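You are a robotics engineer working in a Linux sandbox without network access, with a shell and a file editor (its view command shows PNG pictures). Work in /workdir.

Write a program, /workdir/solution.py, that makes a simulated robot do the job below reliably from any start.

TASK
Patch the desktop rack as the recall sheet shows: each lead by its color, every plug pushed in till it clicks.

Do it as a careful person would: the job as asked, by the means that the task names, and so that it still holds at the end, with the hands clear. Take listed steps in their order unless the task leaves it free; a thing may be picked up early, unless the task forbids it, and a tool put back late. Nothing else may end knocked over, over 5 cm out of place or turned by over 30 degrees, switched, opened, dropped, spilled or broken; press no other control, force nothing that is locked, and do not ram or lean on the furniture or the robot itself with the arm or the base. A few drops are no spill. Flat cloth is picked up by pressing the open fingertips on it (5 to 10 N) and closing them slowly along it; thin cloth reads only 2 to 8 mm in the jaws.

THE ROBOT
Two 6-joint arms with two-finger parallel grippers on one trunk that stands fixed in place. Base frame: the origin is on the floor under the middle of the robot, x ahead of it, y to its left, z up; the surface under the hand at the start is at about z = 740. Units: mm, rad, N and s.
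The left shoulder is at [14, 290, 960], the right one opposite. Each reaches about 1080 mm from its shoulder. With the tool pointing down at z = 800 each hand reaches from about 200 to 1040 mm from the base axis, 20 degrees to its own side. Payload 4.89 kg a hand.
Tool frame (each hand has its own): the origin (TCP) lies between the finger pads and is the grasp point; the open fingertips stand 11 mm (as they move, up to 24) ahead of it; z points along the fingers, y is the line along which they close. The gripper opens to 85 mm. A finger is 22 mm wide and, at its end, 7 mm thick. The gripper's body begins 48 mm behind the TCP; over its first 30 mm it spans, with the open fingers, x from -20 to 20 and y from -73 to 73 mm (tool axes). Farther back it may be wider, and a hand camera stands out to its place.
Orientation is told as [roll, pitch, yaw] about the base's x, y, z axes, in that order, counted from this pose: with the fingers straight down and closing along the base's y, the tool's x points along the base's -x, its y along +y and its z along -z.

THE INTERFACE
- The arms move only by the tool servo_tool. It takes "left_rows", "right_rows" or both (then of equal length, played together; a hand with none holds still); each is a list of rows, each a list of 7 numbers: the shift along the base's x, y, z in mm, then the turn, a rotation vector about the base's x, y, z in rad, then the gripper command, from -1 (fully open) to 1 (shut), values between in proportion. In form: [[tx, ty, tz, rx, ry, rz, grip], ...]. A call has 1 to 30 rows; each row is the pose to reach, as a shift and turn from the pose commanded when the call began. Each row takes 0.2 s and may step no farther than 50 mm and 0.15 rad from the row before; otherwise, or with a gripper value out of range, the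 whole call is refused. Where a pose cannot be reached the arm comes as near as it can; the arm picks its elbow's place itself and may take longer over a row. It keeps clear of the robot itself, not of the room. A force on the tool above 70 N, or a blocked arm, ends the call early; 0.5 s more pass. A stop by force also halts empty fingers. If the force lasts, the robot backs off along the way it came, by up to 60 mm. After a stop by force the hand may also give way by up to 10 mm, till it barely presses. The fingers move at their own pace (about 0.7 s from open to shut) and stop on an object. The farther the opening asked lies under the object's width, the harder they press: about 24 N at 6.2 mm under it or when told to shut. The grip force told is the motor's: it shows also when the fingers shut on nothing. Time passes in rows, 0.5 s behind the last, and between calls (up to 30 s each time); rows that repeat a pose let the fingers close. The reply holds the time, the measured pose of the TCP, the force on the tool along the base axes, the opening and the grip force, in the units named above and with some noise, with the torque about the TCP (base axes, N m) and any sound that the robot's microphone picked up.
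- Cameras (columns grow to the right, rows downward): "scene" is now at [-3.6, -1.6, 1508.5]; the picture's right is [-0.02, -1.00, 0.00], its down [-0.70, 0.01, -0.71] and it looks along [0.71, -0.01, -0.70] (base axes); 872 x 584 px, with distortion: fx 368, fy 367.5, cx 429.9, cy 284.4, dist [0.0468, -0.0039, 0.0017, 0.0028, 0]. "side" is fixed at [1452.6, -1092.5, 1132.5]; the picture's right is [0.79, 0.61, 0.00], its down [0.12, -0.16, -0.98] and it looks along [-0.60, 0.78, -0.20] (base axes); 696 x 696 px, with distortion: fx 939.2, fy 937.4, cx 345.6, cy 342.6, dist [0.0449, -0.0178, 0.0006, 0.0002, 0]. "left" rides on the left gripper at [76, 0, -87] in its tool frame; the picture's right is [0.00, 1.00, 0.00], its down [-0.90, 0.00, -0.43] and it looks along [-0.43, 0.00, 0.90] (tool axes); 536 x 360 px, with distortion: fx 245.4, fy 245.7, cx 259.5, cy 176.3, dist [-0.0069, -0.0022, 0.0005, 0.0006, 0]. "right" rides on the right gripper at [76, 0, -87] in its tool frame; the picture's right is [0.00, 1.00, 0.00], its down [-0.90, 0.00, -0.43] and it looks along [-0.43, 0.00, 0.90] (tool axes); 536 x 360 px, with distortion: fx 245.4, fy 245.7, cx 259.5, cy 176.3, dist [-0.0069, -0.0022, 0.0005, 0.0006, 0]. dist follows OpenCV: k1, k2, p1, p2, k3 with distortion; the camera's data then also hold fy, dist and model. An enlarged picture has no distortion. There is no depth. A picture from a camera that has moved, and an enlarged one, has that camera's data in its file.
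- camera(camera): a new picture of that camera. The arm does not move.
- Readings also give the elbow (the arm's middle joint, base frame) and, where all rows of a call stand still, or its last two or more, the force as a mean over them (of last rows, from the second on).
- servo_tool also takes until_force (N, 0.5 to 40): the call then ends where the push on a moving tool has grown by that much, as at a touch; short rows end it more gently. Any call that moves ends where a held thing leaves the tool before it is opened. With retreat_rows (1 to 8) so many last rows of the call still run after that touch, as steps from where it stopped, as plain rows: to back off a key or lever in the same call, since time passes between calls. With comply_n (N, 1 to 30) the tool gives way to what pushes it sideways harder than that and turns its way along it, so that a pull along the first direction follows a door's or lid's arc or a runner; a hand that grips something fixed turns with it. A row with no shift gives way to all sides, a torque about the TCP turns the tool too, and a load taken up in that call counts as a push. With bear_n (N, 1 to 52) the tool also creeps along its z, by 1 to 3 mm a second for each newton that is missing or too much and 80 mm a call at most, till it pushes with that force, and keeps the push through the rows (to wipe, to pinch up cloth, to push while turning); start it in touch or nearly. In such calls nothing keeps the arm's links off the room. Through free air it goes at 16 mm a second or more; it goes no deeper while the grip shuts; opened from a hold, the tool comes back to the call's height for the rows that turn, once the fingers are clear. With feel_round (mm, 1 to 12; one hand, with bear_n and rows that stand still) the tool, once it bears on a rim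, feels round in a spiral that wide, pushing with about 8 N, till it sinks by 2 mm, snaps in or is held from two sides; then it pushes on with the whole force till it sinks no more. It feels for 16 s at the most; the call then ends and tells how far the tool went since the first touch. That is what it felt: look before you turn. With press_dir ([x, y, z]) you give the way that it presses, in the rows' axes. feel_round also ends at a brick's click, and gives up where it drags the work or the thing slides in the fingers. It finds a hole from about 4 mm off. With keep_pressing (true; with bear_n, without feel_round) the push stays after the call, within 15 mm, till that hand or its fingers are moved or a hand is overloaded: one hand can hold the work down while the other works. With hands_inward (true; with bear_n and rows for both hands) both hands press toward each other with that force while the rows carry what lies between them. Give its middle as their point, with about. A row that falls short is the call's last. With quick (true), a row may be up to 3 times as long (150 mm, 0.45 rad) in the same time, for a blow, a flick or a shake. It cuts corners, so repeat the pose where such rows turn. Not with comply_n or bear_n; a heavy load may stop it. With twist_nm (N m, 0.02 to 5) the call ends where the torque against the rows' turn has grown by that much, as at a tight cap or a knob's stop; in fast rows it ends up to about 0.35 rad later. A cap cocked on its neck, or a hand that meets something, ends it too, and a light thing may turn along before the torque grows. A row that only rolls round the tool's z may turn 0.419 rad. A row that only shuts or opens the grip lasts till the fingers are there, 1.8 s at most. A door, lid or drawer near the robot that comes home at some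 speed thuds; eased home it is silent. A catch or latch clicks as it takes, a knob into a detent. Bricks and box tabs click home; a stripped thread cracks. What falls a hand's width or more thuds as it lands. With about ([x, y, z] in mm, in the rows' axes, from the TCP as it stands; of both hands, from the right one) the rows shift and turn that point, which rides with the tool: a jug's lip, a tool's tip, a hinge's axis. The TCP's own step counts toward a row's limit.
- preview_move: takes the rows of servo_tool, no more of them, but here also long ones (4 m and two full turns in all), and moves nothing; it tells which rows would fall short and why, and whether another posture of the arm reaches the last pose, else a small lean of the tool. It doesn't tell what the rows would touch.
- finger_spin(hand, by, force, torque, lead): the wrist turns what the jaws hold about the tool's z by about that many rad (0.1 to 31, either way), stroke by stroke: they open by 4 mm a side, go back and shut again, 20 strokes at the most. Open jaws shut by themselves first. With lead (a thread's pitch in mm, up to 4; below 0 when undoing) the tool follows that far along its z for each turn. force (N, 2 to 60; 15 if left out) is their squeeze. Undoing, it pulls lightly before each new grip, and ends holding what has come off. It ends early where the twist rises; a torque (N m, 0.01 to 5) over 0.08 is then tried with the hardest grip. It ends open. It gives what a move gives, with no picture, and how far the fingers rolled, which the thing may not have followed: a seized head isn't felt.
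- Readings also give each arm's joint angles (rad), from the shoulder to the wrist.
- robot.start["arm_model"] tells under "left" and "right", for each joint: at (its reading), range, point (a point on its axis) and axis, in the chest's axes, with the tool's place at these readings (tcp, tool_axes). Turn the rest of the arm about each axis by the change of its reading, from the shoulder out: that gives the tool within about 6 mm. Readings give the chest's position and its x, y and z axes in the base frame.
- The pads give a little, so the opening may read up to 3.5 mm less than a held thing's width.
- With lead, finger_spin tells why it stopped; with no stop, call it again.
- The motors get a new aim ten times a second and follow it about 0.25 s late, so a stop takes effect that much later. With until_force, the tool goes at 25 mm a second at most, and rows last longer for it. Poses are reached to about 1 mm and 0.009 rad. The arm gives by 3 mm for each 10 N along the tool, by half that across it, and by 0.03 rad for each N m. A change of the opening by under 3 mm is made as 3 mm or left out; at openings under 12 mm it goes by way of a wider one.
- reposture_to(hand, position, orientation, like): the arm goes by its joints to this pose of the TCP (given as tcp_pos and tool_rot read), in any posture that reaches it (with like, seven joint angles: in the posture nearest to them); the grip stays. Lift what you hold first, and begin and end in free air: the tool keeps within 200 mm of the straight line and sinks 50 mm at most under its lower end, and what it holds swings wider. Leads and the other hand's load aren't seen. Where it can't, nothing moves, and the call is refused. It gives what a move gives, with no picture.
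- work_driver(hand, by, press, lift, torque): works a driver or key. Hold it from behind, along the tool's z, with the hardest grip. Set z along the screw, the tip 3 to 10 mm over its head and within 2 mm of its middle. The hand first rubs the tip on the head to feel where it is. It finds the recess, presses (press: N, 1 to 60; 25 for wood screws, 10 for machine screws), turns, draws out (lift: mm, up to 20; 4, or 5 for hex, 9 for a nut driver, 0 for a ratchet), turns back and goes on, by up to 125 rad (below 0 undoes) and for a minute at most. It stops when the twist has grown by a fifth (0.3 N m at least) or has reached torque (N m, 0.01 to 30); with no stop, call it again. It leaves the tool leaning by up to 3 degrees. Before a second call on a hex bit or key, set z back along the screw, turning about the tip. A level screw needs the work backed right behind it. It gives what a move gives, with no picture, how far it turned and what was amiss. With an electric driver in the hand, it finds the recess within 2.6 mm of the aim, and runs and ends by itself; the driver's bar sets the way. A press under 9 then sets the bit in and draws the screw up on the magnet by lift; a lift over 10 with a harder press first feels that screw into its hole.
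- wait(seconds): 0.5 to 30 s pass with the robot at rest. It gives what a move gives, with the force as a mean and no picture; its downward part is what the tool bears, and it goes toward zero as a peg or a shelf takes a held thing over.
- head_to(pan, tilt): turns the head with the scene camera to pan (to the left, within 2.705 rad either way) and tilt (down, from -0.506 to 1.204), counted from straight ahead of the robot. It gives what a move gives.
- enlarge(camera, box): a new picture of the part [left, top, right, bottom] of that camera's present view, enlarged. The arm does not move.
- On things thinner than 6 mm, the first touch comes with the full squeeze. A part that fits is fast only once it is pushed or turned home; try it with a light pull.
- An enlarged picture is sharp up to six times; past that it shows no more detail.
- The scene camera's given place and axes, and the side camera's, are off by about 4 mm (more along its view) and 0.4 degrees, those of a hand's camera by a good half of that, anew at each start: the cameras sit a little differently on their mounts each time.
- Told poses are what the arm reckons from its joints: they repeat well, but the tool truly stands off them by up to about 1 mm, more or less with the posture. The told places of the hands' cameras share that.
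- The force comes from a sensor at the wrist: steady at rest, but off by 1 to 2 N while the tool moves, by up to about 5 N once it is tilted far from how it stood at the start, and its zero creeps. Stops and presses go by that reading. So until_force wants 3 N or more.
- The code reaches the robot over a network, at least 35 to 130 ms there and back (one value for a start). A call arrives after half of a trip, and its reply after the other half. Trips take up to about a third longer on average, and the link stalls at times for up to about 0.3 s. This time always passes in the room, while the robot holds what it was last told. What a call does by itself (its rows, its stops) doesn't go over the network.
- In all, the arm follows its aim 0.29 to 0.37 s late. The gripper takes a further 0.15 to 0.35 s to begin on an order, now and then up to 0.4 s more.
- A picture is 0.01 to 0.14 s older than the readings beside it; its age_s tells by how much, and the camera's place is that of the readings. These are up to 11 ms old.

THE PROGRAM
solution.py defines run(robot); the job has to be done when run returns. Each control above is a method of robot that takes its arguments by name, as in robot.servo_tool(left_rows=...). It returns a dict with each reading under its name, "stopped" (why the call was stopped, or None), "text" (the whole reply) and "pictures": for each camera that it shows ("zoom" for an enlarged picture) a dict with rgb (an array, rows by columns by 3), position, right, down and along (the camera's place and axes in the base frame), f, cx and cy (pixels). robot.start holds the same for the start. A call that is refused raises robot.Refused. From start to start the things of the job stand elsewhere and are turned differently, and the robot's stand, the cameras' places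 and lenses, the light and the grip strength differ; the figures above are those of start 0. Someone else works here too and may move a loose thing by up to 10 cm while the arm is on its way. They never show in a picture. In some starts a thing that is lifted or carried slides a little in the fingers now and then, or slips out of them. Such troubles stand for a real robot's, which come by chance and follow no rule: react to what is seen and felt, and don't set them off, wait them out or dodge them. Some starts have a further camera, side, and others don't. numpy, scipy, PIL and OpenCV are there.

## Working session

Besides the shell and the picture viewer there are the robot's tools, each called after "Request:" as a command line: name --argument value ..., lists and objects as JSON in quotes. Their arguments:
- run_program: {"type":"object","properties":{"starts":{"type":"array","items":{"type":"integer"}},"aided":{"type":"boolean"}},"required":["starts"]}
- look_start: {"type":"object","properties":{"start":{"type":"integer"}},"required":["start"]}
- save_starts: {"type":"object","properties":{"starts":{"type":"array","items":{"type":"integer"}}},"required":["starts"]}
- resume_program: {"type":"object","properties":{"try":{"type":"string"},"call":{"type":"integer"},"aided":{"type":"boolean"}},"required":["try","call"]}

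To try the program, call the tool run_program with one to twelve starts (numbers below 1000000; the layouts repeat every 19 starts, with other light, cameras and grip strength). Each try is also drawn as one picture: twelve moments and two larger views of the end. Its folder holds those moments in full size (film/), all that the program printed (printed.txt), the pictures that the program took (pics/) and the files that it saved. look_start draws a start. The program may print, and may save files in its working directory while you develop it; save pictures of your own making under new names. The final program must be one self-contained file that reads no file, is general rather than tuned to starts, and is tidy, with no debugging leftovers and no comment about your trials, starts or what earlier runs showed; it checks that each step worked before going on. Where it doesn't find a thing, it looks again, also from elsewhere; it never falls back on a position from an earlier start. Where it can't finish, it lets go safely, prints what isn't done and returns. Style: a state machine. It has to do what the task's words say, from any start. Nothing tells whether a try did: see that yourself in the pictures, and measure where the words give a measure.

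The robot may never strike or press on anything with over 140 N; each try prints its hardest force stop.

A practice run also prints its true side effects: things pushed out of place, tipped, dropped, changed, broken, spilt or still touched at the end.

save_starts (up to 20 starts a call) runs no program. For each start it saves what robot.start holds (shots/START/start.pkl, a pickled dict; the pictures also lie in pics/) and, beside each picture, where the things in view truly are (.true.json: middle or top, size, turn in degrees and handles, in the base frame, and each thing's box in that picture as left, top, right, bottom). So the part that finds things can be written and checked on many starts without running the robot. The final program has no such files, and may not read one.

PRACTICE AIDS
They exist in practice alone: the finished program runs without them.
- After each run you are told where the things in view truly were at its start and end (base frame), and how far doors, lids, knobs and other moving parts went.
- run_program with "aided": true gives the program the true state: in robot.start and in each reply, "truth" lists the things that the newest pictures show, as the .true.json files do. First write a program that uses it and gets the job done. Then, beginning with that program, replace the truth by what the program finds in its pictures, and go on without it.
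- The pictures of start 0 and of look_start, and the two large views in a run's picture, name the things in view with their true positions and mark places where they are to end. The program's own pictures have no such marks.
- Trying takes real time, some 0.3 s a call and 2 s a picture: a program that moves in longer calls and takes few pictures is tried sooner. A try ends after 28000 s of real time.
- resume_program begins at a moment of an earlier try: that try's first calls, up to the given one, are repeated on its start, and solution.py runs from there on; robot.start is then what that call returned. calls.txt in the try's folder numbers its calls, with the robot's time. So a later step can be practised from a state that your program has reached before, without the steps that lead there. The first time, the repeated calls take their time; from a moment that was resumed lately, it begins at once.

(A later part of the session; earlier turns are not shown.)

```bash
cd /workdir; ls; wc -l src/*.py debug.py; wc runs/011_start0/printed.txt; grep -v "joints allow" runs/011_start0/printed.txt | cut -c1-220 | head -150
```

```text
build.py
common.py
debug.py
dev.py
exp_data.py
exp_ho.py
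lib0.py
mont.py
pics
runs
shots
showlog.py
solution.py
src
start0
t_cal.py
t_finger.py
t_handover.py
t_plan.py
t_plan2.py
t_plug.py
t_rack.py
t_sheet.py
t_spot.py
t_v.py
view
  246 src/a_geometry.py
   61 src/b_picture.py
   80 src/c_fit.py
  210 src/d_hand.py
  225 src/e_sight.py
  175 src/f_plan.py
  501 src/g_job.py
   28 debug.py
 1526 total
  1938  37183 193079 runs/011_start0/printed.txt
[0 t0 p-1] == FIND_RACK None None
[4 t0 p0] rack <[724.5 -43.6 742.3] -2.06> 0.62 0.85
[4 t0 p0] == READ_SHEET None None
[7 t0 p2] sheet <[626.7 -51.  740.3] -0.25> 0.45 0.82 {'red': [0, 3], 'yellow': [1, 4], 'green': [2, 7], 'blue': [6, 9], 'white': [5, 8]}
[7 t0 p2] == FIND_LEADS None None
[9 t0 p3] calibrate right [ 2.9 -0.8  2. ] 0.96
[10 t0 p4] track <[719.6 -45.  740.5] -2.05> shown 0.23 share 0.97
[10 t0 p4]   spot red <[ 691.1 -306.7  750.6] yaw -3.4 pitch -1.5> 0.72 0.84
[10 t0 p4]   spot red <[ 693.  -267.2  750.9] yaw -2.3 pitch -1.8> 0.7 0.9
[10 t0 p4]   spot yellow <[ 687.1 -382.5  752.5] yaw -3.2 pitch -3.0> 0.72 0.93
[10 t0 p4]   spot yellow <[ 689.2 -343.2  750.4] yaw -1.8 pitch -1.5> 0.71 0.89
[10 t0 p4]   spot yellow <[ 761.1 -392.4  750.4] yaw 168.3 pitch -1.0> 0.13 0.53
[10 t0 p4]   spot green <[ 685.6 -418.4  751.2] yaw -3.8 pitch -3.0> 0.68 0.81
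[10 t0 p4]   spot green <[ 683.7 -458.1  751.3] yaw -4.2 pitch -3.1> 0.66 0.82
[13 t0 p5] calibrate left [ 3.5 -0.5 -3.1] 0.95
[14 t0 p6] track <[720.2 -44.5 740. ] -2.03> shown 0.13 share 0.98
[14 t0 p6]   spot blue <[692.2 342.7 753.8] yaw 1.4 pitch -4.2> 0.78 0.91
[14 t0 p6]   spot blue <[692.2 303.3 753.1] yaw 1.1 pitch -4.7> 0.72 0.96
[14 t0 p6]   spot blue <[766.4 348.9 751.8] yaw -173.1 pitch -2.5> 0.16 0.62
[14 t0 p6]   spot white <[692.1 244.  754.1] yaw -0.1 pitch -3.8> 0.7 0.92
[14 t0 p6]   spot white <[692.2 204.6 754.2] yaw -0.5 pitch -3.7> 0.7 0.95
[14 t0 p6] order [('red', 0), ('red', 3), ('white', 8), ('white', 5), ('yellow', 1), ('yellow', 4), ('blue', 9), ('blue', 6), ('green', 2), ('green', 7)] <[720.2 -44.5 740. ] -2.03>
[14 t0 p6] == CHOOSE None None
[14 t0 p6] == FIND_PLUG red 0
[17 t0 p7] track <[720.  -44.  739.7] -2.13> shown 0.46 share 0.92
[17 t0 p7]   spot red <[ 691.1 -307.   750.4] yaw -3.2 pitch -3.3> 0.76 0.9
[17 t0 p7]   spot red <[ 693.  -267.2  750.6] yaw -2.3 pitch -2.3> 0.74 0.93
[17 t0 p7] plan <[ 693.  -267.2  750.6] yaw -2.3 pitch -2.3> ('right', '<d 22.0 y 0.00 depth 3.4 tilt 0.0 yaw 0.0>', 9) 1.7
[17 t0 p7] == PICK red 0
[20 t0 p8]   spot red <[ 692.7 -266.7  751.7] yaw -2.5 pitch -1.5> 0.77 0.99
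[20 t0 p8] plan <[ 692.7 -266.7  751.7] yaw -2.5 pitch -1.5> ('right', '<d 22.0 y 0.00 depth 3.4 tilt 0.0 yaw 0.0>', 9) 1.74
[24 t50 p8] down stopped in row 12 (right hand): the force on the tool changed by as much as was asked; the commanded pose now lies on the row's line, as far along as the tool got [ 0.3 -0.2 -0.5] [-0.4 -0.4  0.6]
[28 t55 p8] closed 12.4 24.0
[29 t57 p8] == AIM red 0
[32 t0 p9] track <[720.5 -43.8 739.6] -2.10> shown 0.27 share 0.91
[33 t0 p10] held <d 21.8 y 0.68 depth 3.3 tilt -1.7 yaw 0.3> was <d 22.3 y 0.00 depth 3.8 tilt -0.1 yaw -0.0> 0.81
[33 t0 p10] insertion roll 0.0 0.0
[33 t0 p10] == INSERT red 0
[36 t73 p10]   ready miss [ 0.3 -0.5 -0. ] [-0.1  0.   0.2]
[38 t77 p10] probe (0, 0) depth 7.91 F [ 0.5  0.6 -0.4] miss [-12.8   0.7  -0.5]
[41 t81 p10] push 26.69 gap -1.86 F [ 9.7  1.2 -3.6] True room 29.85
[45 t87 p10] == CHOOSE red 0
[45 t87 p10] == FIND_PLUG red 3
[48 t0 p11] track <[719.2 -44.  739.6] -2.49> shown 0.47 share 0.91
[48 t0 p11]   spot red <[ 744.2 -267.8  750.9] yaw -2.3 pitch -2.1> 0.74 0.96
[48 t0 p11] plan <[ 744.2 -267.8  750.9] yaw -2.3 pitch -2.1> ('right', '<d 22.0 y 0.00 depth 2.6 tilt 0.0 yaw 0.0>', 12) 2.24
[48 t0 p11] == PICK red 3
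[51 t0 p12]   spot red <[ 743.9 -268.   751.5] yaw -0.5 pitch -0.9> 0.74 0.97
[51 t0 p12] plan <[ 743.9 -268.   751.5] yaw -0.5 pitch -0.9> ('right', '<d 22.0 y 0.00 depth 3.4 tilt 0.0 yaw 0.0>', 9) 2.01
[58 t110 p12] down stopped in row 12 (right hand): the force on the tool changed by as much as was asked; the commanded pose now lies on the row's line, as far along as the tool got [-0.5  0.7 -0.5] [-0.9  0.3  1.1]
[62 t116 p12] closed 12.9 24.2
[63 t118 p12] == AIM red 3
[66 t0 p13] track <[719.7 -43.8 739.7] -2.50> shown 0.4 share 0.92
[67 t0 p14] held <d 20.7 y 0.38 depth 2.8 tilt -2.3 yaw 0.3> was <d 21.5 y -0.00 depth 4.0 tilt -0.2 yaw -0.0> 0.73
[67 t0 p14] insertion roll 0.0 0.0
[67 t0 p14] == INSERT red 3
[73 t140 p14]   ready miss [-0.5 -0.2  0.4] [ 0. -0.  0.]
[75 t144 p14] probe (0, 0) depth 1.07 F [ 0.   0.2 -1.1] miss [-5.9  0.1 -0.4]
[78 t147 p14]   ready miss [ 0.2  0.1 -0. ] [0.  0.4 0. ]
[80 t151 p14] probe (0, 1.5) depth -0.17 F [0.5 0.1 0.3] miss [-4.8 -0.   0.1]
[86 t157 p14]   ready miss [0.4 0.1 0.9] [ 0.   0.2 -0.1]
[88 t161 p14] probe (0, -1.5) depth 2.47 F [0.2 0.3 0.4] miss [-7.3  0.5  0.5]
[94 t167 p14]   ready miss [ 0.1 -0.2  0.5] [ 0.   0.1 -0. ]
[96 t171 p14] probe (1.5, 0) depth 1.36 F [ 1.  -2.1 -1.9] miss [-5.7  0.1 -0.4]
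[102 t178 p14]   ready miss [ 0.  -0.2  0.5] [ 0.   0.1 -0.1]
[104 t181 p14] probe (-1.5, 0) depth 0.84 F [0.9 0.8 0.2] miss [-5.5 -0.  -0.1]
[107 t185 p14]   ready miss [-0.1 -0.2  0. ] [ 0.   0.1 -0.1]
[109 t188 p14] probe (0, 3) depth -0.39 F [0.7 0.1 0. ] miss [-4.5  0.2 -0.2]
[115 t195 p14]   ready miss [0.2 0.2 0.3] [ 0.   0.1 -0.1]
[117 t198 p14] probe (0, -3) depth 4.56 F [1.2 0.9 2.8] miss [-9.2  0.4  0.7]
[123 t205 p14]   ready miss [-0.3  0.4 -0.6] [ 0.   0.1 -0.1]
[125 t208 p14] probe (1.7, 1.7) depth -0.12 F [ 0.7  0.3 -0.2] miss [-4.7  0.2 -0.6]
[129 t213 p14]   ready miss [ 0.1 -0.1 -0.3] [0.  0.1 0.4]
[131 t216 p14] probe (-1.7, 1.7) depth -0.06 F [ 0.8 -0.8 -0.8] miss [-4.9 -0.1 -0.7]
[137 t223 p14]   ready miss [ 0.4 -0.6  0. ] [ 0.  -0.  -0.2]
[139 t226 p14] probe (1.7, -1.7) depth 2.14 F [ 0.   0.  -0.7] miss [-7.  -0.8  0. ]
[145 t233 p14]   ready miss [ 0.1 -0.5 -0.4] [ 0.  -0.  -0.2]
[147 t236 p14] probe (-1.7, -1.7) depth 0.41 F [ 0.6 -0.2  0. ] miss [-5.2 -0.6  0.4]
[153 t243 p14]   ready miss [0.3 0.3 0.1] [ 0.  -0.   0.4]
[155 t246 p14] probe (0, 4.5) depth 0.09 F [ 1.2  1.1 -0.4] miss [-5.   0.2  0.1]
[161 t255 p14]   ready miss [-0.1  0.1  0.5] [ 0.  -0.  -0.2]
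[163 t259 p14] probe (0, -4.5) depth 2.5 F [0.  0.2 1.3] miss [-6.9  0.3  0.9]
INSERT: the plug does not enter jack 4
[164 t260 p14] == RECOVER red 3
[164 t260 p14] put down <[ 817.  -108.1  751. ] yaw 0.0 pitch 0.0>
[168 t270 p14] == FIND_RACK red 3
[171 t0 p15] rack <[720.1 -44.1 741.3] -2.34> 0.66 0.85
[171 t0 p15] == CHOOSE red 3
[171 t0 p15] == FIND_PLUG red 3
[173 t0 p16] track <[720.1 -44.2 739.8] -2.52> shown 0.32 share 0.85
[173 t0 p16]   spot red <[ 799.7 -117.1  746.6] yaw -45.8 pitch 0.8> 0.72 0.88
[173 t0 p16] plan <[ 799.7 -117.1  746.6] yaw -45.8 pitch 0.8> ('right', '<d 28.0 y 0.00 depth 4.4 tilt 0.0 yaw 0.0>', -5) 1.05
[173 t0 p16] == PICK red 3
[176 t0 p17]   spot red <[ 800.2 -116.1  747. ] yaw -46.4 pitch 5.0> 0.81 0.98
[176 t0 p17] plan <[ 800.2 -116.1  747. ] yaw -46.4 pitch 5.0> ('right', '<d 28.0 y 0.00 depth 3.4 tilt 0.0 yaw 0.0>', -9) 1.71
[181 t298 p17] down None [-0.7 -0.5 -2.6] [-0.3 -0.2 -0.2]
[182 t300 p17] closed 12.4 23.2
[183 t302 p17] == AIM red 3
[185 t0 p18] track <[719.7 -44.1 739.3] -2.52> shown 0.37 share 0.92
[186 t0 p19] held <d 27.6 y 0.24 depth 5.7 tilt -2.4 yaw -0.0> was <d 27.6 y 0.00 depth 6.0 tilt -0.2 yaw 0.0> 0.8
[186 t0 p19] insertion roll 0.0 0.0
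[186 t0 p19] == INSERT red 3
[192 t316 p19]   ready miss [-0.1 -0.2 -0.6] [-0.2  0.1 -0.1]
[194 t320 p19] probe (0, 0) depth 7.82 F [0.3 0.3 0.4] miss [-12.6   0.9  -0.3]
[197 t324 p19] push 26.88 gap -1.73 F [10.1 -1.1 -0.4] True room 35.98
[201 t330 p19] == CHOOSE red 3
[201 t330 p19] == FIND_PLUG white 8
[204 t0 p20] track <[717.2 -44.9 739.9] -2.93> shown 0.34 share 0.85
[204 t0 p20]   spot white <[691.8 244.1 751.2] yaw -0.5 pitch -0.1> 0.83 0.88
[204 t0 p20]   spot white <[691.9 204.5 750.3] yaw -1.4 pitch 1.2> 0.8 0.86
[204 t0 p20]   spot white <[707.3 245.6 749.6] yaw -171.8 pitch -2.4> 0.12 0.61
[204 t0 p20] plan <[691.9 204.5 750.3] yaw -1.4 pitch 1.2> ('left', '<d 22.0 y 0.00 depth 5.7 tilt 0.0 yaw 0.0>', 0) 0.0
[204 t0 p20] == PICK white 8
[207 t0 p21]   spot white <[694.2 204.6 747.6] yaw -0.6 pitch -0.5> 0.86 0.78
[207 t0 p21] plan <[694.2 204.6 747.6] yaw -0.6 pitch -0.5> ('left', '<d 22.0 y 0.00 depth 5.7 tilt 0.0 yaw 0.0>', 0) 0.0
[211 t354 p21] down stopped in row 11 (left hand): the force on the tool changed by as much as was asked; the commanded pose now lies on the row's line, as far along as the tool got [0.2 0.1 2.6] [0.7 0.4 1. ]
[215 t360 p21] closed 12.9 23.6
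[216 t362 p21] == AIM white 8
[219 t0 p22] track <[718.1 -44.7 739.9] -2.91> shown 0.26 share 0.89
[220 t0 p23] held <d 23.7 y 0.24 depth 5.8 tilt -0.3 yaw 0.0> was <d 22.3 y -0.00 depth 2.7 tilt 0.4 yaw -0.0> 0.86
[220 t0 p23] insertion roll -0.0 0.0
[220 t0 p23] == INSERT white 8
[226 t385 p23]   ready miss [-0.   0.3  0.2] [ 0.   0.1 -0.1]
[228 t389 p23] probe (0, 0) depth 3.77 F [-0.3  0.  -1.5] miss [-8.9  0.6 -0.5]
[231 t392 p23]   ready miss [-0.2 -0.1  0.1] [-0.1  0.2 -0.1]
[233 t396 p23] probe (0, 1.5) depth 1.91 F [ 1.3  0.7 -2. ] miss [-6.5  0.3 -0.9]
[239 t403 p23]   ready miss [1.  0.1 0. ] [0.  0.2 0.4]
[241 t408 p23] probe (0, -1.5) depth 7.34 F [0.2 0.1 0.6] miss [-11.9   0.5   0.5]
[244 t412 p23] push 27.58 gap -1.99 F [ 8.5 -1.8 -1.1] True room 30.97
[248 t418 p23] == CHOOSE white 8
[248 t418 p23] == FIND_PLUG white 5
[251 t0 p24] track <[716.1 -44.8 739.8] -2.58> shown 0.35 share 0.84
[251 t0 p24]   spot white <[766.  182.  748.5] yaw -16.0 pitch -2.1> 0.81 0.97
[251 t0 p24]   spot white <[945.3  51.  750.2] yaw 94.1 pitch 3.3> 0.38 0.57
[251 t0 p24] plan <[766.  182.  748.5] yaw -16.0 pitch -2.1> ('left', '<d 22.0 y 0.00 depth 3.4 tilt 0.0 yaw 0.0>', -9) 1.27
[251 t0 p24] == PICK white 5
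[254 t0 p25]   spot white <[766.7 182.1 748.4] yaw -17.8 pitch 1.0> 0.84 0.95
[254 t0 p25] plan <[766.7 182.1 748.4] yaw -17.8 pitch 1.0> ('left', '<d 22.0 y 0.00 depth 3.4 tilt 0.0 yaw 0.0>', -9) 1.27
[261 t442 p25] down stopped in row 12 (left hand): the force on the tool changed by as much as was asked; the commanded pose now lies on the row's line, as far along as the tool got [-0.4  0.3  2.3] [0.4 0.4 0.7]
[265 t448 p25] closed 12.9 24.0
[266 t450 p25] == AIM white 5
[269 t0 p26] track <[716.6 -44.7 740.5] -2.49> shown 0.37 share 0.88
[270 t0 p27] held <d 23.1 y 0.30 depth 3.5 tilt -1.1 yaw 0.1> was <d 21.4 y 0.00 depth 1.0 tilt -0.4 yaw 0.0> 0.82
[270 t0 p27] insertion roll -8.0 0.1
[270 t0 p27] == INSERT white 5
[275 t472 p27]   ready miss [0.1 0.2 0.3] [-0.1 -0.1 -0.1]
[277 t476 p27] probe (0, 0) depth 4.47 F [ 0.1  0.2 -3.5] miss [-8.9  0.3 -0.8]
[283 t483 p27]   ready miss [-0.2  0.4  0.2] [-0.   0.2 -0.1]
[285 t486 p27] probe (0, 1.5) depth 1.15 F [ 3.1  0.5 -1.8] miss [-5.7  0.2 -0.1]
[291 t493 p27]   ready miss [ 0.2 -0.1 -0.6] [-0.1  0.3  0. ]
```

```bash
cd /workdir; cat src/g_job.py
```

```text
# ---------------------------------------------------------------- the job

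HIGH = 1130.0
LOOKOUTS = [("right", 740, -40), ("left", 740, 200), ("right", 740, -220), ("left", 620, 40), ("right", 840, -40)]
SEARCH_PATTERN = [(0, 0), (0, 1.5), (0, -1.5), (1.5, 0), (-1.5, 0), (0, 3), (0, -3),
                  (1.7, 1.7), (-1.7, 1.7), (1.7, -1.7), (-1.7, -1.7), (0, 4.5), (0, -4.5)]
MAX_ATTEMPTS = 7
MAX_SETBACKS = 25


class State(Enum):
    FIND_RACK = auto()
    READ_SHEET = auto()
    FIND_LEADS = auto()
    CHOOSE = auto()
    FIND_PLUG = auto()
    PICK = auto()
    HAND_OVER = auto()
    LAY_DOWN = auto()
    AIM = auto()
    INSERT = auto()
    PUSH_HOME = auto()
    VERIFY = auto()
    RECOVER = auto()
    FINISH = auto()
    DONE = auto()


class Job:
    """The state machine: each state is the method of its name, which returns the next state."""

    def __init__(self, robot):
        self.link = Link(robot)
        self.hands = {name: Hand(self.link, name) for name in HANDS}
        self.desk = Desk()
        self.wiring = None
        self.last_seen = {}
        self.order = []
        self.clicked = set()
        self.attempts = np.zeros(len(JACK_Y), int)
        self.setbacks = 0
        self.colour = self.jack = self.plug = self.plan = self.grip = None

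    def run(self):
        state = State.FIND_RACK
        while state is not State.DONE:
            D('==', state.name, self.colour, self.jack)  #D
            try:
                state = getattr(self, state.name.lower())()
            except (Setback, self.link.robot.Refused) as trouble:
                print(f"{state.name}: {trouble}")
                self.setbacks += 1
                state = State.DONE if state is State.FINISH else State.RECOVER

    # ------------------------------------------------------------ getting to know the desk

    def find_rack(self):
        for hand in self.hands.values():
            self.park(hand)
        for name, x, y in LOOKOUTS:
            hand = self.hands[name]
            hand.follow([within_reach(hand, Pose(np.array([x, y, HIGH]), DOWN))], step=45.0)
            picture = hand.look()
            rack, match = RACK_BAND.find(picture, np.arange(450.0, 1050.0, 8), np.arange(-350.0, 350.0, 6))
            rack, share = RACK_BAND.fit(picture, rack, (12, 6, 3, 1.5))
            D('rack', RK(rack), match, share)  #D
            whole = picture.shows(picture.project(rack.to_world(RACK_BAND.samples))).mean() > 0.9
            if whole and match > 0.3 and share > 0.5:
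                self.desk.rack = rack
                return State.CHOOSE if self.order else State.READ_SHEET
            self.park(hand)
        print("The rack is not to be found.")
        return State.FINISH

    def read_sheet(self):
        rack = self.desk.rack
        for hand, pose in self.sheet_views():
            self.park(self.hands[OTHER[hand.name]])
            hand.follow([pose], step=45.0)
            picture = hand.look()
            sheet, match = SHEET_BAND.find(picture, rack.p[0] + np.arange(-260.0, -40.0, 6),
                                           rack.p[1] + np.arange(-150.0, 150.0, 6))
            if match > 0.4:
                picture = hand.look(sheet.to_world(SHEET_BAND.outline.points))
                sheet, share = SHEET_BAND.fit(picture, sheet, (12, 6, 3, 1.5))
                self.wiring = read_wiring(picture, sheet) if share > 0.5 else None
                D('sheet', RK(sheet), match, share, self.wiring)  #D
            if self.wiring:
                self.desk.sheet = sheet
                return State.FIND_LEADS
        print("The recall sheet cannot be read.")
        return State.FINISH

    def sheet_views(self):
        """Poses above the sheet's top from which a camera, tilted back, sees its face; the best first."""
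        expected = self.desk.rack.shifted(-85 * self.desk.rack.R[:, 0])
        dots = expected.to_world(SHEET_DOTS * [1, 1.2, 1])
        normal = expected.carrying(SHEET_BAND.plane).R[:, 2]
        views = []
        for hand, ahead in itertools.product(self.hands.values(), (120, 80, 40, 0, -40)):
            options = []
            for aside, back, roll in itertools.product((0, 70, 140, 210), (0.0, 0.2, 0.4), (0.0, 0.3)):
                place = np.array([expected.p[0] + ahead, expected.p[1] + hand.side * aside, 1085.0])
                pose = Pose(place, turn(-hand.side * roll * X) @ turn(back * Y) @ DOWN)
                lens = hand.view_from(pose)
                pixels, rays = lens.project(dots), lens.camera.p - dots
                if (hand.arm.posture(pose)[0] > 15 and np.all(pixels > 25)
                        and np.all(pixels < [lens.size[0] - 25, lens.size[1] / 2])):
                    options.append(((rays @ normal / np.linalg.norm(rays, axis=1) ** 2).min(), hand, pose))
            views += sorted(options, key=lambda view: -view[0])[:1]
        return [view[1:] for view in sorted(views, key=lambda view: -view[0])[:5]]

    def find_leads(self):
        """Look beside both ends of the rack. Leads nearer to it go first, so that none is dragged over another."""
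        rack = self.desk.rack
        for hand in sorted(self.hands.values(), key=lambda hand: -hand.pose.p[0]):
            place = rack.to_world([20, hand.side * 310, 0])
            hand, picture = self.overlook(place)
            for colour in LEAD_COLOURS:
                plugs = self.plugs_in(picture, colour, place)
                if len(plugs) > len(self.last_seen.get(colour, [])):
                    self.last_seen[colour] = plugs
        sides = {colour: rack.to_local(plugs[0].p)[1] for colour, plugs in self.last_seen.items()}
        for colour in sorted(self.wiring, key=lambda colour: abs(sides.get(colour, np.inf))):
            jacks = sorted(self.wiring[colour], key=lambda jack: abs(JACK_Y[jack] - sides.get(colour, 0)))
            self.order += [(colour, jack) for jack in jacks]
        D('order', self.order, RK(self.desk.rack))  #D
        return State.CHOOSE

    # ------------------------------------------------------------ one plug after the other

    def choose(self):
        for self.colour, self.jack in self.order:
            if self.jack not in self.clicked and self.attempts[self.jack] < MAX_ATTEMPTS:
                self.attempts[self.jack] += 1
                return State.PUSH_HOME if self.jack in self.desk.seated else State.FIND_PLUG
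        return State.VERIFY

    def find_plug(self):
        rack = self.desk.rack
        before_jack = self.desk.jack(self.jack, 60).p
        places = [rack.to_world([x, y, 0]) for x, y in ((70, -290), (70, 290), (130, -120), (130, 120),
                                                         (140, -330), (140, 330), (0, -420), (0, 420))]
        seen = [plug.p for plug in self.last_seen.get(self.colour, [])]
        places.sort(key=lambda place: np.linalg.norm(place - (seen or [before_jack])[0]))
        for place in [0.7 * place + 0.3 * before_jack for place in seen[:1]] + places:
            hand, picture = self.overlook(place)
            plugs = self.plugs_in(picture, self.colour, place)
            if plugs:
                self.last_seen[self.colour] = plugs
                self.plug, self.plan = plugs[0], self.make_plan(plugs[0])
                return State.PICK
        raise Setback(f"no loose {self.colour} plug is to be seen")

    def make_plan(self, plug):
        plan = plan_for(self.hands, self.desk, plug, self.jack)
        if plan is None:
            plan = Plan(any_grip(self.hands, self.desk, plug), None, np.inf)
        if plan.first is None:
            raise Setback(f"no hand can take the {self.colour} plug where it lies")
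        D('plan', PL(plug), *[(g.hand.name, HL(g.held), round(np.degrees(g.roll))) for g in (plan.first, plan.second) if g], plan.cost)  #D
        return plan

    def pick(self):
        for _ in range(3):
            earlier = self.plan.first
            self.plug = self.look_closely(earlier, self.plug)
            self.plan = self.make_plan(self.plug)
            grip = self.plan.first
            if grip.hand is earlier.hand and grip.held.axis @ earlier.held.axis > 0:
                break
        hand, pose, away = grip.hand, grip.pose(self.plug), grip.away(self.plug)
        self.park(self.hands[OTHER[hand.name]])
        hand.open_to(grip.opening)
        travel(hand, self.desk, pose.shifted(13 * away), step=12.0)
        hand.settle(pose.shifted(13 * away), within=0.6)
        free = hand.rest()
        touched = hand.shift(-15.5 * away, step=1.3, until_force=4.0)
        D('down', touched, (hand.pose.p - pose.p), hand.force - free)  #D
        if touched:
            hand.ease(free)
            hand.shift(0.4 * away)
        self.close_on(grip, self.plug)
        self.carry_through(hand, [hand.pose.shifted(28 * away)])
        self.last_seen[self.colour] = self.last_seen[self.colour][1:] or [self.plug]
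        if self.plan.cost == np.inf:
            return State.LAY_DOWN
        return State.HAND_OVER if self.plan.second else State.AIM

    def look_closely(self, grip, plug):
        """The lying plug, seen anew from just above it."""
        hand = grip.hand
        self.park(self.hands[OTHER[hand.name]])
        end = plug.at(38.0 if grip.held.axis[0] < 0 else -26.0)
        pose = grip.pose(plug)
        over = (end - pose.p) @ plug.axis * plug.axis + 42 * grip.away(plug)
        hand.open_to(grip.opening + 8)
        travel(hand, self.desk, within_reach(hand, pose.shifted(over)))
        picture = hand.look(np.vstack([plug.at(np.array([-42, 54])) + 20 * side for side in (X, -X, Y, -Y)]))
        plugs = self.plugs_in(picture, self.colour, plug.at(16.0), span=22)
        if not plugs:
            raise Setback(f"the {self.colour} plug is not where it was seen")
        return min(plugs, key=lambda found: np.linalg.norm(found.p - plug.p))

    def close_on(self, grip, plug):
        hand = grip.hand
        hand.open_to(0.0)
        D('closed', hand.width, hand.link.readings[hand.name + '_grasp_force'])  #D
        if abs(hand.width - grip.thickness) > 2.0:
            hand.open_to(grip.opening)
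            hand.shift(30 * grip.away(plug))
            raise Setback("the jaws did not close on the plug")
        held = plug.into(hand.pose)
        hand.held, self.grip = Plug(held.p * [1, 0, 1], unit(held.axis * [1, 0, 1])), grip

    def hand_over(self):
        giver, taker = self.grip.hand, self.plan.second.hand
        place = meeting(self.grip, self.plan.second, self.desk, self.jack)
        self.carry(giver, place.giver.pose(place.plug))
        grip, plug = place.taker, giver.held.out_of(giver.pose)
        taker.open_to(grip.opening + 8)
        travel(taker, self.desk, within_reach(taker, grip.pose(plug).shifted(45 * grip.away(plug) + 8 * plug.axis)))
        picture = taker.look(plug.at(np.array([-25, 65])))
        giver.cover_in(picture)
        plug, share = fit_plug([picture], self.colour, plug, grip.away(plug), (2, 2, 0.7, 0.05, 0.02), (6, 3, 1.5))
        D('offered', PL(plug), HL(plug.into(giver.pose)), 'was', HL(giver.held), share)  #D
        if share < 0.5:
            raise Setback("the offered plug is not made out")
        pose, away = grip.pose(plug), grip.away(plug)
        taker.follow([pose.shifted(16 * away)], step=12.0)
        taker.settle(pose.shifted(16 * away), within=0.6)
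        if taker.shift(-16 * away, step=3.0, until_force=5.0):
            taker.shift(40 * away)
            raise Setback("the taking hand met something")
        taker.settle(pose, within=0.6)
        self.close_on(grip, plug)
        self.let_go(giver, place.giver.away(plug), 20.0)
        self.park(giver)
        return State.AIM

    def lay_down(self):
        self.put_down(self.grip.hand)
        return State.CHOOSE

    def aim(self):
        """From above the jack, measure the rack and the held plug with the same camera."""
        hand = self.grip.hand
        for _ in range(2):
            grip = insertion(hand, self.desk, hand.held, self.jack, last_gap=12.0) or self.grip
            ready = grip.pose(self.desk.jack(self.jack, READY_GAP + 2))
            self.carry(hand, within_reach(hand, ready.shifted(LOOK_HEIGHT * Z)))
            before = self.desk.jack(self.jack).p
            if not self.track_rack(hand.look()):
                raise Setback("the rack is not where it was")
            self.measure_held(hand)
            if np.linalg.norm(self.desk.jack(self.jack).p - before) < 6:
                break
        self.grip = (insertion(hand, self.desk, hand.held, self.jack)
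                     or insertion(hand, self.desk, hand.held, self.jack, last_gap=12.0))
        if self.grip is None:
            self.grip = grip
            return State.LAY_DOWN
        D('insertion roll', np.degrees(self.grip.roll), self.grip.cost)  #D
        return State.INSERT

    def measure_held(self, hand):
        guess, up = hand.held.out_of(hand.pose), -hand.pose.R[:, 2]
        picture = hand.look(guess.at(np.array([-PIN - 10, PLUG_REAR + 8])), bare=True)
        best, most = None, 0.0
        for slide, pitch in itertools.product((0, -6, 6, -12, 12), (0, -0.2, 0.2)):
            swing = turn(pitch * hand.pose.R[:, 1])
            start = Plug(guess.at(20.0) + (slide - 20) * swing @ guess.axis, swing @ guess.axis)
            plug, share = fit_plug([picture], self.colour, start, up, (3, 0.5, 1.5, 0.015, 0.04), (4, 2, 1))
            if share > most:
                best, most = plug, share
            if most > 0.72:
                break
        D('held', HL(best.into(hand.pose)), 'was', HL(hand.held), most)  #D
        if most < 0.55:
            raise Setback("the plug in the hand is not made out")
        hand.held = best.into(hand.pose)

    def insert(self):
        hand, out = self.grip.hand, self.desk.rack.R[:, 0]
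        ready, tip = self.grip.pose(self.desk.jack(self.jack, READY_GAP)), hand.held.at(-PIN)
        self.carry_through(hand, [ready.shifted(25 * Z + out), ready])
        for aside, up in SEARCH_PATTERN:
            target = ready.shifted(aside * self.desk.rack.R[:, 1] + up * Z)
            hand.settle(target, tip)
            free = hand.rest()
            D('  ready miss', hand.pose.to_world(tip) - target.to_world(tip), np.degrees(turn_between(target.R, hand.pose.R)))  #D
            hand.shift(-13 * out, step=1.3, until_force=4.5)
            D('probe', (aside, up), 'depth', PIN - self.gap(), 'F', hand.rest() - free, 'miss', hand.pose.to_world(tip) - target.to_world(tip))  #D
            self.check_hold(hand)
            if self.gap() < PIN - 5.5:
                break
            hand.follow([target], step=5.0)
        else:
            raise Setback(f"the plug does not enter jack {self.jack + 1}")
        sideways = hand.rest() - free
        hand.shift(0.2 * (sideways - (sideways @ out) * out))
        self.push_in(free)
        return State.CHOOSE

    def push_home(self):
        """Take a plug that stands in its jack anew and push it the rest of the way."""
        gap = self.measure_gap(self.colour, self.jack)
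        del self.desk.seated[self.jack]
        if gap is None:
            return State.CHOOSE
        self.desk.seated[self.jack] = self.colour
        grip = cheapest(taking_over(hand, self.others_seated(), self.jack) for hand in self.hands.values())
        if grip is None:
            raise Setback(f"no hand reaches jack {self.jack + 1}")
        hand, plug = grip.hand, self.desk.jack(self.jack, gap)
        pose, away = grip.pose(plug), grip.away(plug)
        self.park(self.hands[OTHER[hand.name]])
        hand.open_to(grip.opening + 3)
        travel(hand, self.desk, pose.shifted(25 * away + 2 * plug.axis), step=15.0)
        hand.settle(pose.shifted(16 * away), within=0.6)
        if hand.shift(-16 * away, step=3.0, until_force=5.0):
            hand.shift(30 * away)
            raise Setback("the hand met something beside the plug")
        hand.settle(pose, within=0.6)
        free = hand.rest()
        self.close_on(grip, plug)
        if self.push_in(free) > 10 and gap < 1.0:
            self.clicked.add(self.jack)
        return State.CHOOSE

    def gap(self):
        """How far the held plug stands short of home."""
        hand, home = self.grip.hand, self.desk.jack(self.jack)
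        return (hand.held.out_of(hand.pose).p - home.p) @ home.axis

    def push_in(self, free):
        """Push until the plug clicks, or as far as the hand may; let go and return the last push."""
        hand, out = self.grip.hand, self.desk.rack.R[:, 0]
        self.desk.seated[self.jack] = self.colour
        room = min(self.desk.rack_distance(hand.pose.shifted(-way * out).to_world(hand.skin()[:-12])).min() + way
                   for way in (0.0, max(self.gap(), 0.0)))
        way = min(self.gap(), room - 1) + 5.0
        for _ in range(3):
            reply = hand.play([hand.pose.shifted(-part * way * out) for part in (0.33, 0.67, 1.0, 1.0, 1.0)])
            push = (hand.force - free) @ out
            D('push', way, 'gap', self.gap(), 'F', hand.force - free, 'snap' in reply['text'], 'room', room)  #D
            if "snap" in reply["text"] or "click" in reply["text"]:
                self.clicked.add(self.jack)
            if self.jack in self.clicked or reply["stopped"] or push > 22:
                break
            way = 3.5
        hand.ease(free)
        self.let_go(hand, unit(self.grip.away(self.desk.jack(self.jack)) + 0.15 * out), self.grip.opening)
        return push

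    # ------------------------------------------------------------ the end, and trouble

    def verify(self):
        for self.colour, self.jack in sorted(self.order, key=lambda item: item[1]):
            if self.jack in self.clicked:
                gap = self.measure_gap(self.colour, self.jack)
                if gap is not None and gap > 3.0:
                    self.clicked.discard(self.jack)
                    return State.CHOOSE
        return State.FINISH

    def recover(self):
        for hand in self.hands.values():
            if hand.held is not None and hand.width > 3.0:
                self.put_down(hand)
            hand.held = None
        return State.FIND_RACK if self.setbacks < MAX_SETBACKS else State.FINISH

    def finish(self):
        missing = [f"{colour} in jack {jack + 1}" for colour, jack in self.order if jack not in self.clicked]
        if missing or not self.order:
            print("Not done:", ", ".join(missing) or "no lead is patched")
        else:
            print("All plugs have clicked in as the sheet shows.")
        for hand in self.hands.values():
            self.park(hand)
        return State.DONE

    # ------------------------------------------------------------ looking

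    def overlook(self, place):
        """Look down on a place with the nearer hand; returns the hand and its picture."""
        options = []
        for hand, height, back in itertools.product(self.hands.values(), (900.0, 950.0, 1010.0), (0, 50, 100)):
            pose = within_reach(hand, Pose(np.array([place[0] + 45 - back, place[1], height]), DOWN))
            cost = (strain(hand, self.desk, pose, 85) / 4 + (height - 900) / 100 + back / 60
                    + abs(place[1] - hand.arm.base[1]) / 200 - 3 * pose.R[2, 2])
            options.append((cost, hand, pose))
        _, hand, pose = min(options, key=lambda option: option[0])
        self.park(self.hands[OTHER[hand.name]])
        hand.opening = 85.0 if self.desk.rack_distance(hand.pose.p) > 120 else hand.opening
        travel(hand, self.desk, pose, step=40.0)
        hand.open_to(85.0)
        if not hand.calibrated:
            hand.calibrate()
        picture = hand.look()
        self.track_rack(picture)
        return hand, picture

    def track_rack(self, picture):
        """Take the rack's place from a picture that shows enough of it; tells whether it does."""
        shown = picture.shows(picture.project(self.desk.rack.to_world(RACK_BAND.outline.points))).mean()
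        rack, share = RACK_BAND.fit(picture, self.desk.rack, (8, 4, 2, 1, 0.7))
        D('track', RK(rack), 'shown', shown, 'share', share)  #D
        if shown < 0.1 or share < 0.6:
            return False
        self.desk.rack = rack
        return True

    def plugs_in(self, picture, colour, place, span=230):
        """The loose plugs of that colour round a place, those nearer to the rack's middle first."""
        picture.cover(self.desk.rack_corners())
        for jack in self.desk.seated:
            corners = list(itertools.product((0, 58), (-8, 8), (-8, 8)))
            picture.cover(Pose(self.desk.jack(jack).p, self.desk.rack.R).to_world(corners))
        plugs = []
        for guess in spot_plugs(picture, colour, place, span)[:4]:
            plug, share = fit_plug([picture], colour, guess, Z, (3, 3, 2, 0.1, 0.06), (4, 2, 1))
            if share > 0.5 or span < 50: D('  spot', colour, PL(plug), guess.score, share)  #D
            if share > 0.68 and all(np.linalg.norm(plug.at(16.0) - other.at(16.0)) > 10 for other in plugs):
                plugs.append(plug)
        return sorted(plugs[:2], key=lambda plug: abs(self.desk.rack.to_local(plug.p)[1]))

    def measure_gap(self, colour, jack):
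        """How far the plug stands out of the jack, seen from here or else from above; None if there is none."""
        home = self.desk.jack(jack)
        span = home.at(np.array([0, 75]))
        near = [hand for hand in self.hands.values() if np.linalg.norm(hand.pose.p - home.p - 110 * Z) < 110]
        for aside in ([None] if near else []) + [0, -60, 60]:
            hand = near[0] if aside is None else self.overlook(home.p + aside * Y)[0]
            gap = gap_at(hand.look(np.vstack([span + 30 * Y, span - 30 * Y])), self.desk, jack, colour)
            D('gap', jack, gap)  #D
            if gap is not None:
                return gap
        return None

    def others_seated(self):
        return Desk(self.desk.rack, self.desk.sheet, {k: v for k, v in self.desk.seated.items() if k != self.jack})

    # ------------------------------------------------------------ moving

    def park(self, hand):
        """Out of the way: high up and beside the robot."""
        home = Pose(np.array([560.0, hand.side * 480, HIGH]), DOWN)
        if np.linalg.norm(hand.pose.p - home.p) < 10:
            return
        if self.desk.sheet is None:
            hand.follow([Pose(np.array([*hand.pose.p[:2], HIGH]), hand.pose.R), home], step=45.0)
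        else:
            travel(hand, self.desk, home, step=45.0)

    def check_hold(self, hand):
        if hand.width < 4.0:
            hand.held = None
            raise Setback("the plug has slipped out of the jaws")

    def carry_through(self, hand, corners):
        stopped = hand.follow(corners, step=10.0, until_force=12.0)
        self.check_hold(hand)
        if stopped:
            raise Setback("the lead or the hand is caught")

    def carry(self, hand, goal):
        """Bring the held plug round the front of the rack, so that its cable stays clear of the corner."""
        rack, start = self.desk.rack, hand.pose
        now, then = (rack.to_local(hand.held.out_of(pose).p) for pose in (start, goal))
        if now[0] < then[0] - 15 and abs(now[1]) > RACK_END:
            ahead = start.shifted(rack.R @ [then[0] - now[0], 0, (then[2] - now[2]) / 2])
            corner = within_reach(hand, Pose(ahead.p, start.toward(goal, 0.3).R))
            if room_at(hand, self.desk, corner, hand.skin()) > 8:
                self.carry_through(hand, find_way(hand, self.desk, start, corner))
        self.carry_through(hand, find_way(hand, self.desk, hand.pose, goal, margin=8.0))

    def let_go(self, hand, away, opening):
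        hand.open_to(opening)
        hand.held = None
        hand.follow([within_reach(hand, hand.pose.shifted(45 * away))], step=12.0)

    def put_down(self, hand):
        plug = resting_place(self.hands, hand, self.desk, self.jack)
        if plug is None:
            now = hand.held.out_of(hand.pose)
            plug = Plug(np.array([*now.p[:2], LYING_Z]), unit(now.axis * [1, 1, 0]))
        D('put down', PL(plug))  #D
        over = within_reach(hand, holding_pose(plug, hand.held, 0.0).shifted(14 * Z))
        try:
            hand.follow(find_way(hand, self.desk, hand.pose, over), step=10.0, until_force=14.0)
        except Setback:
            pass
        hand.shift((DESK_Z + 3 - hand.held.out_of(hand.pose).p[2]) * Z, step=2.0, until_force=4.0)
        self.last_seen[self.colour] = [hand.held.out_of(hand.pose)]
        self.let_go(hand, Z, 22.0)


def run(robot):
    Job(robot).run()
```

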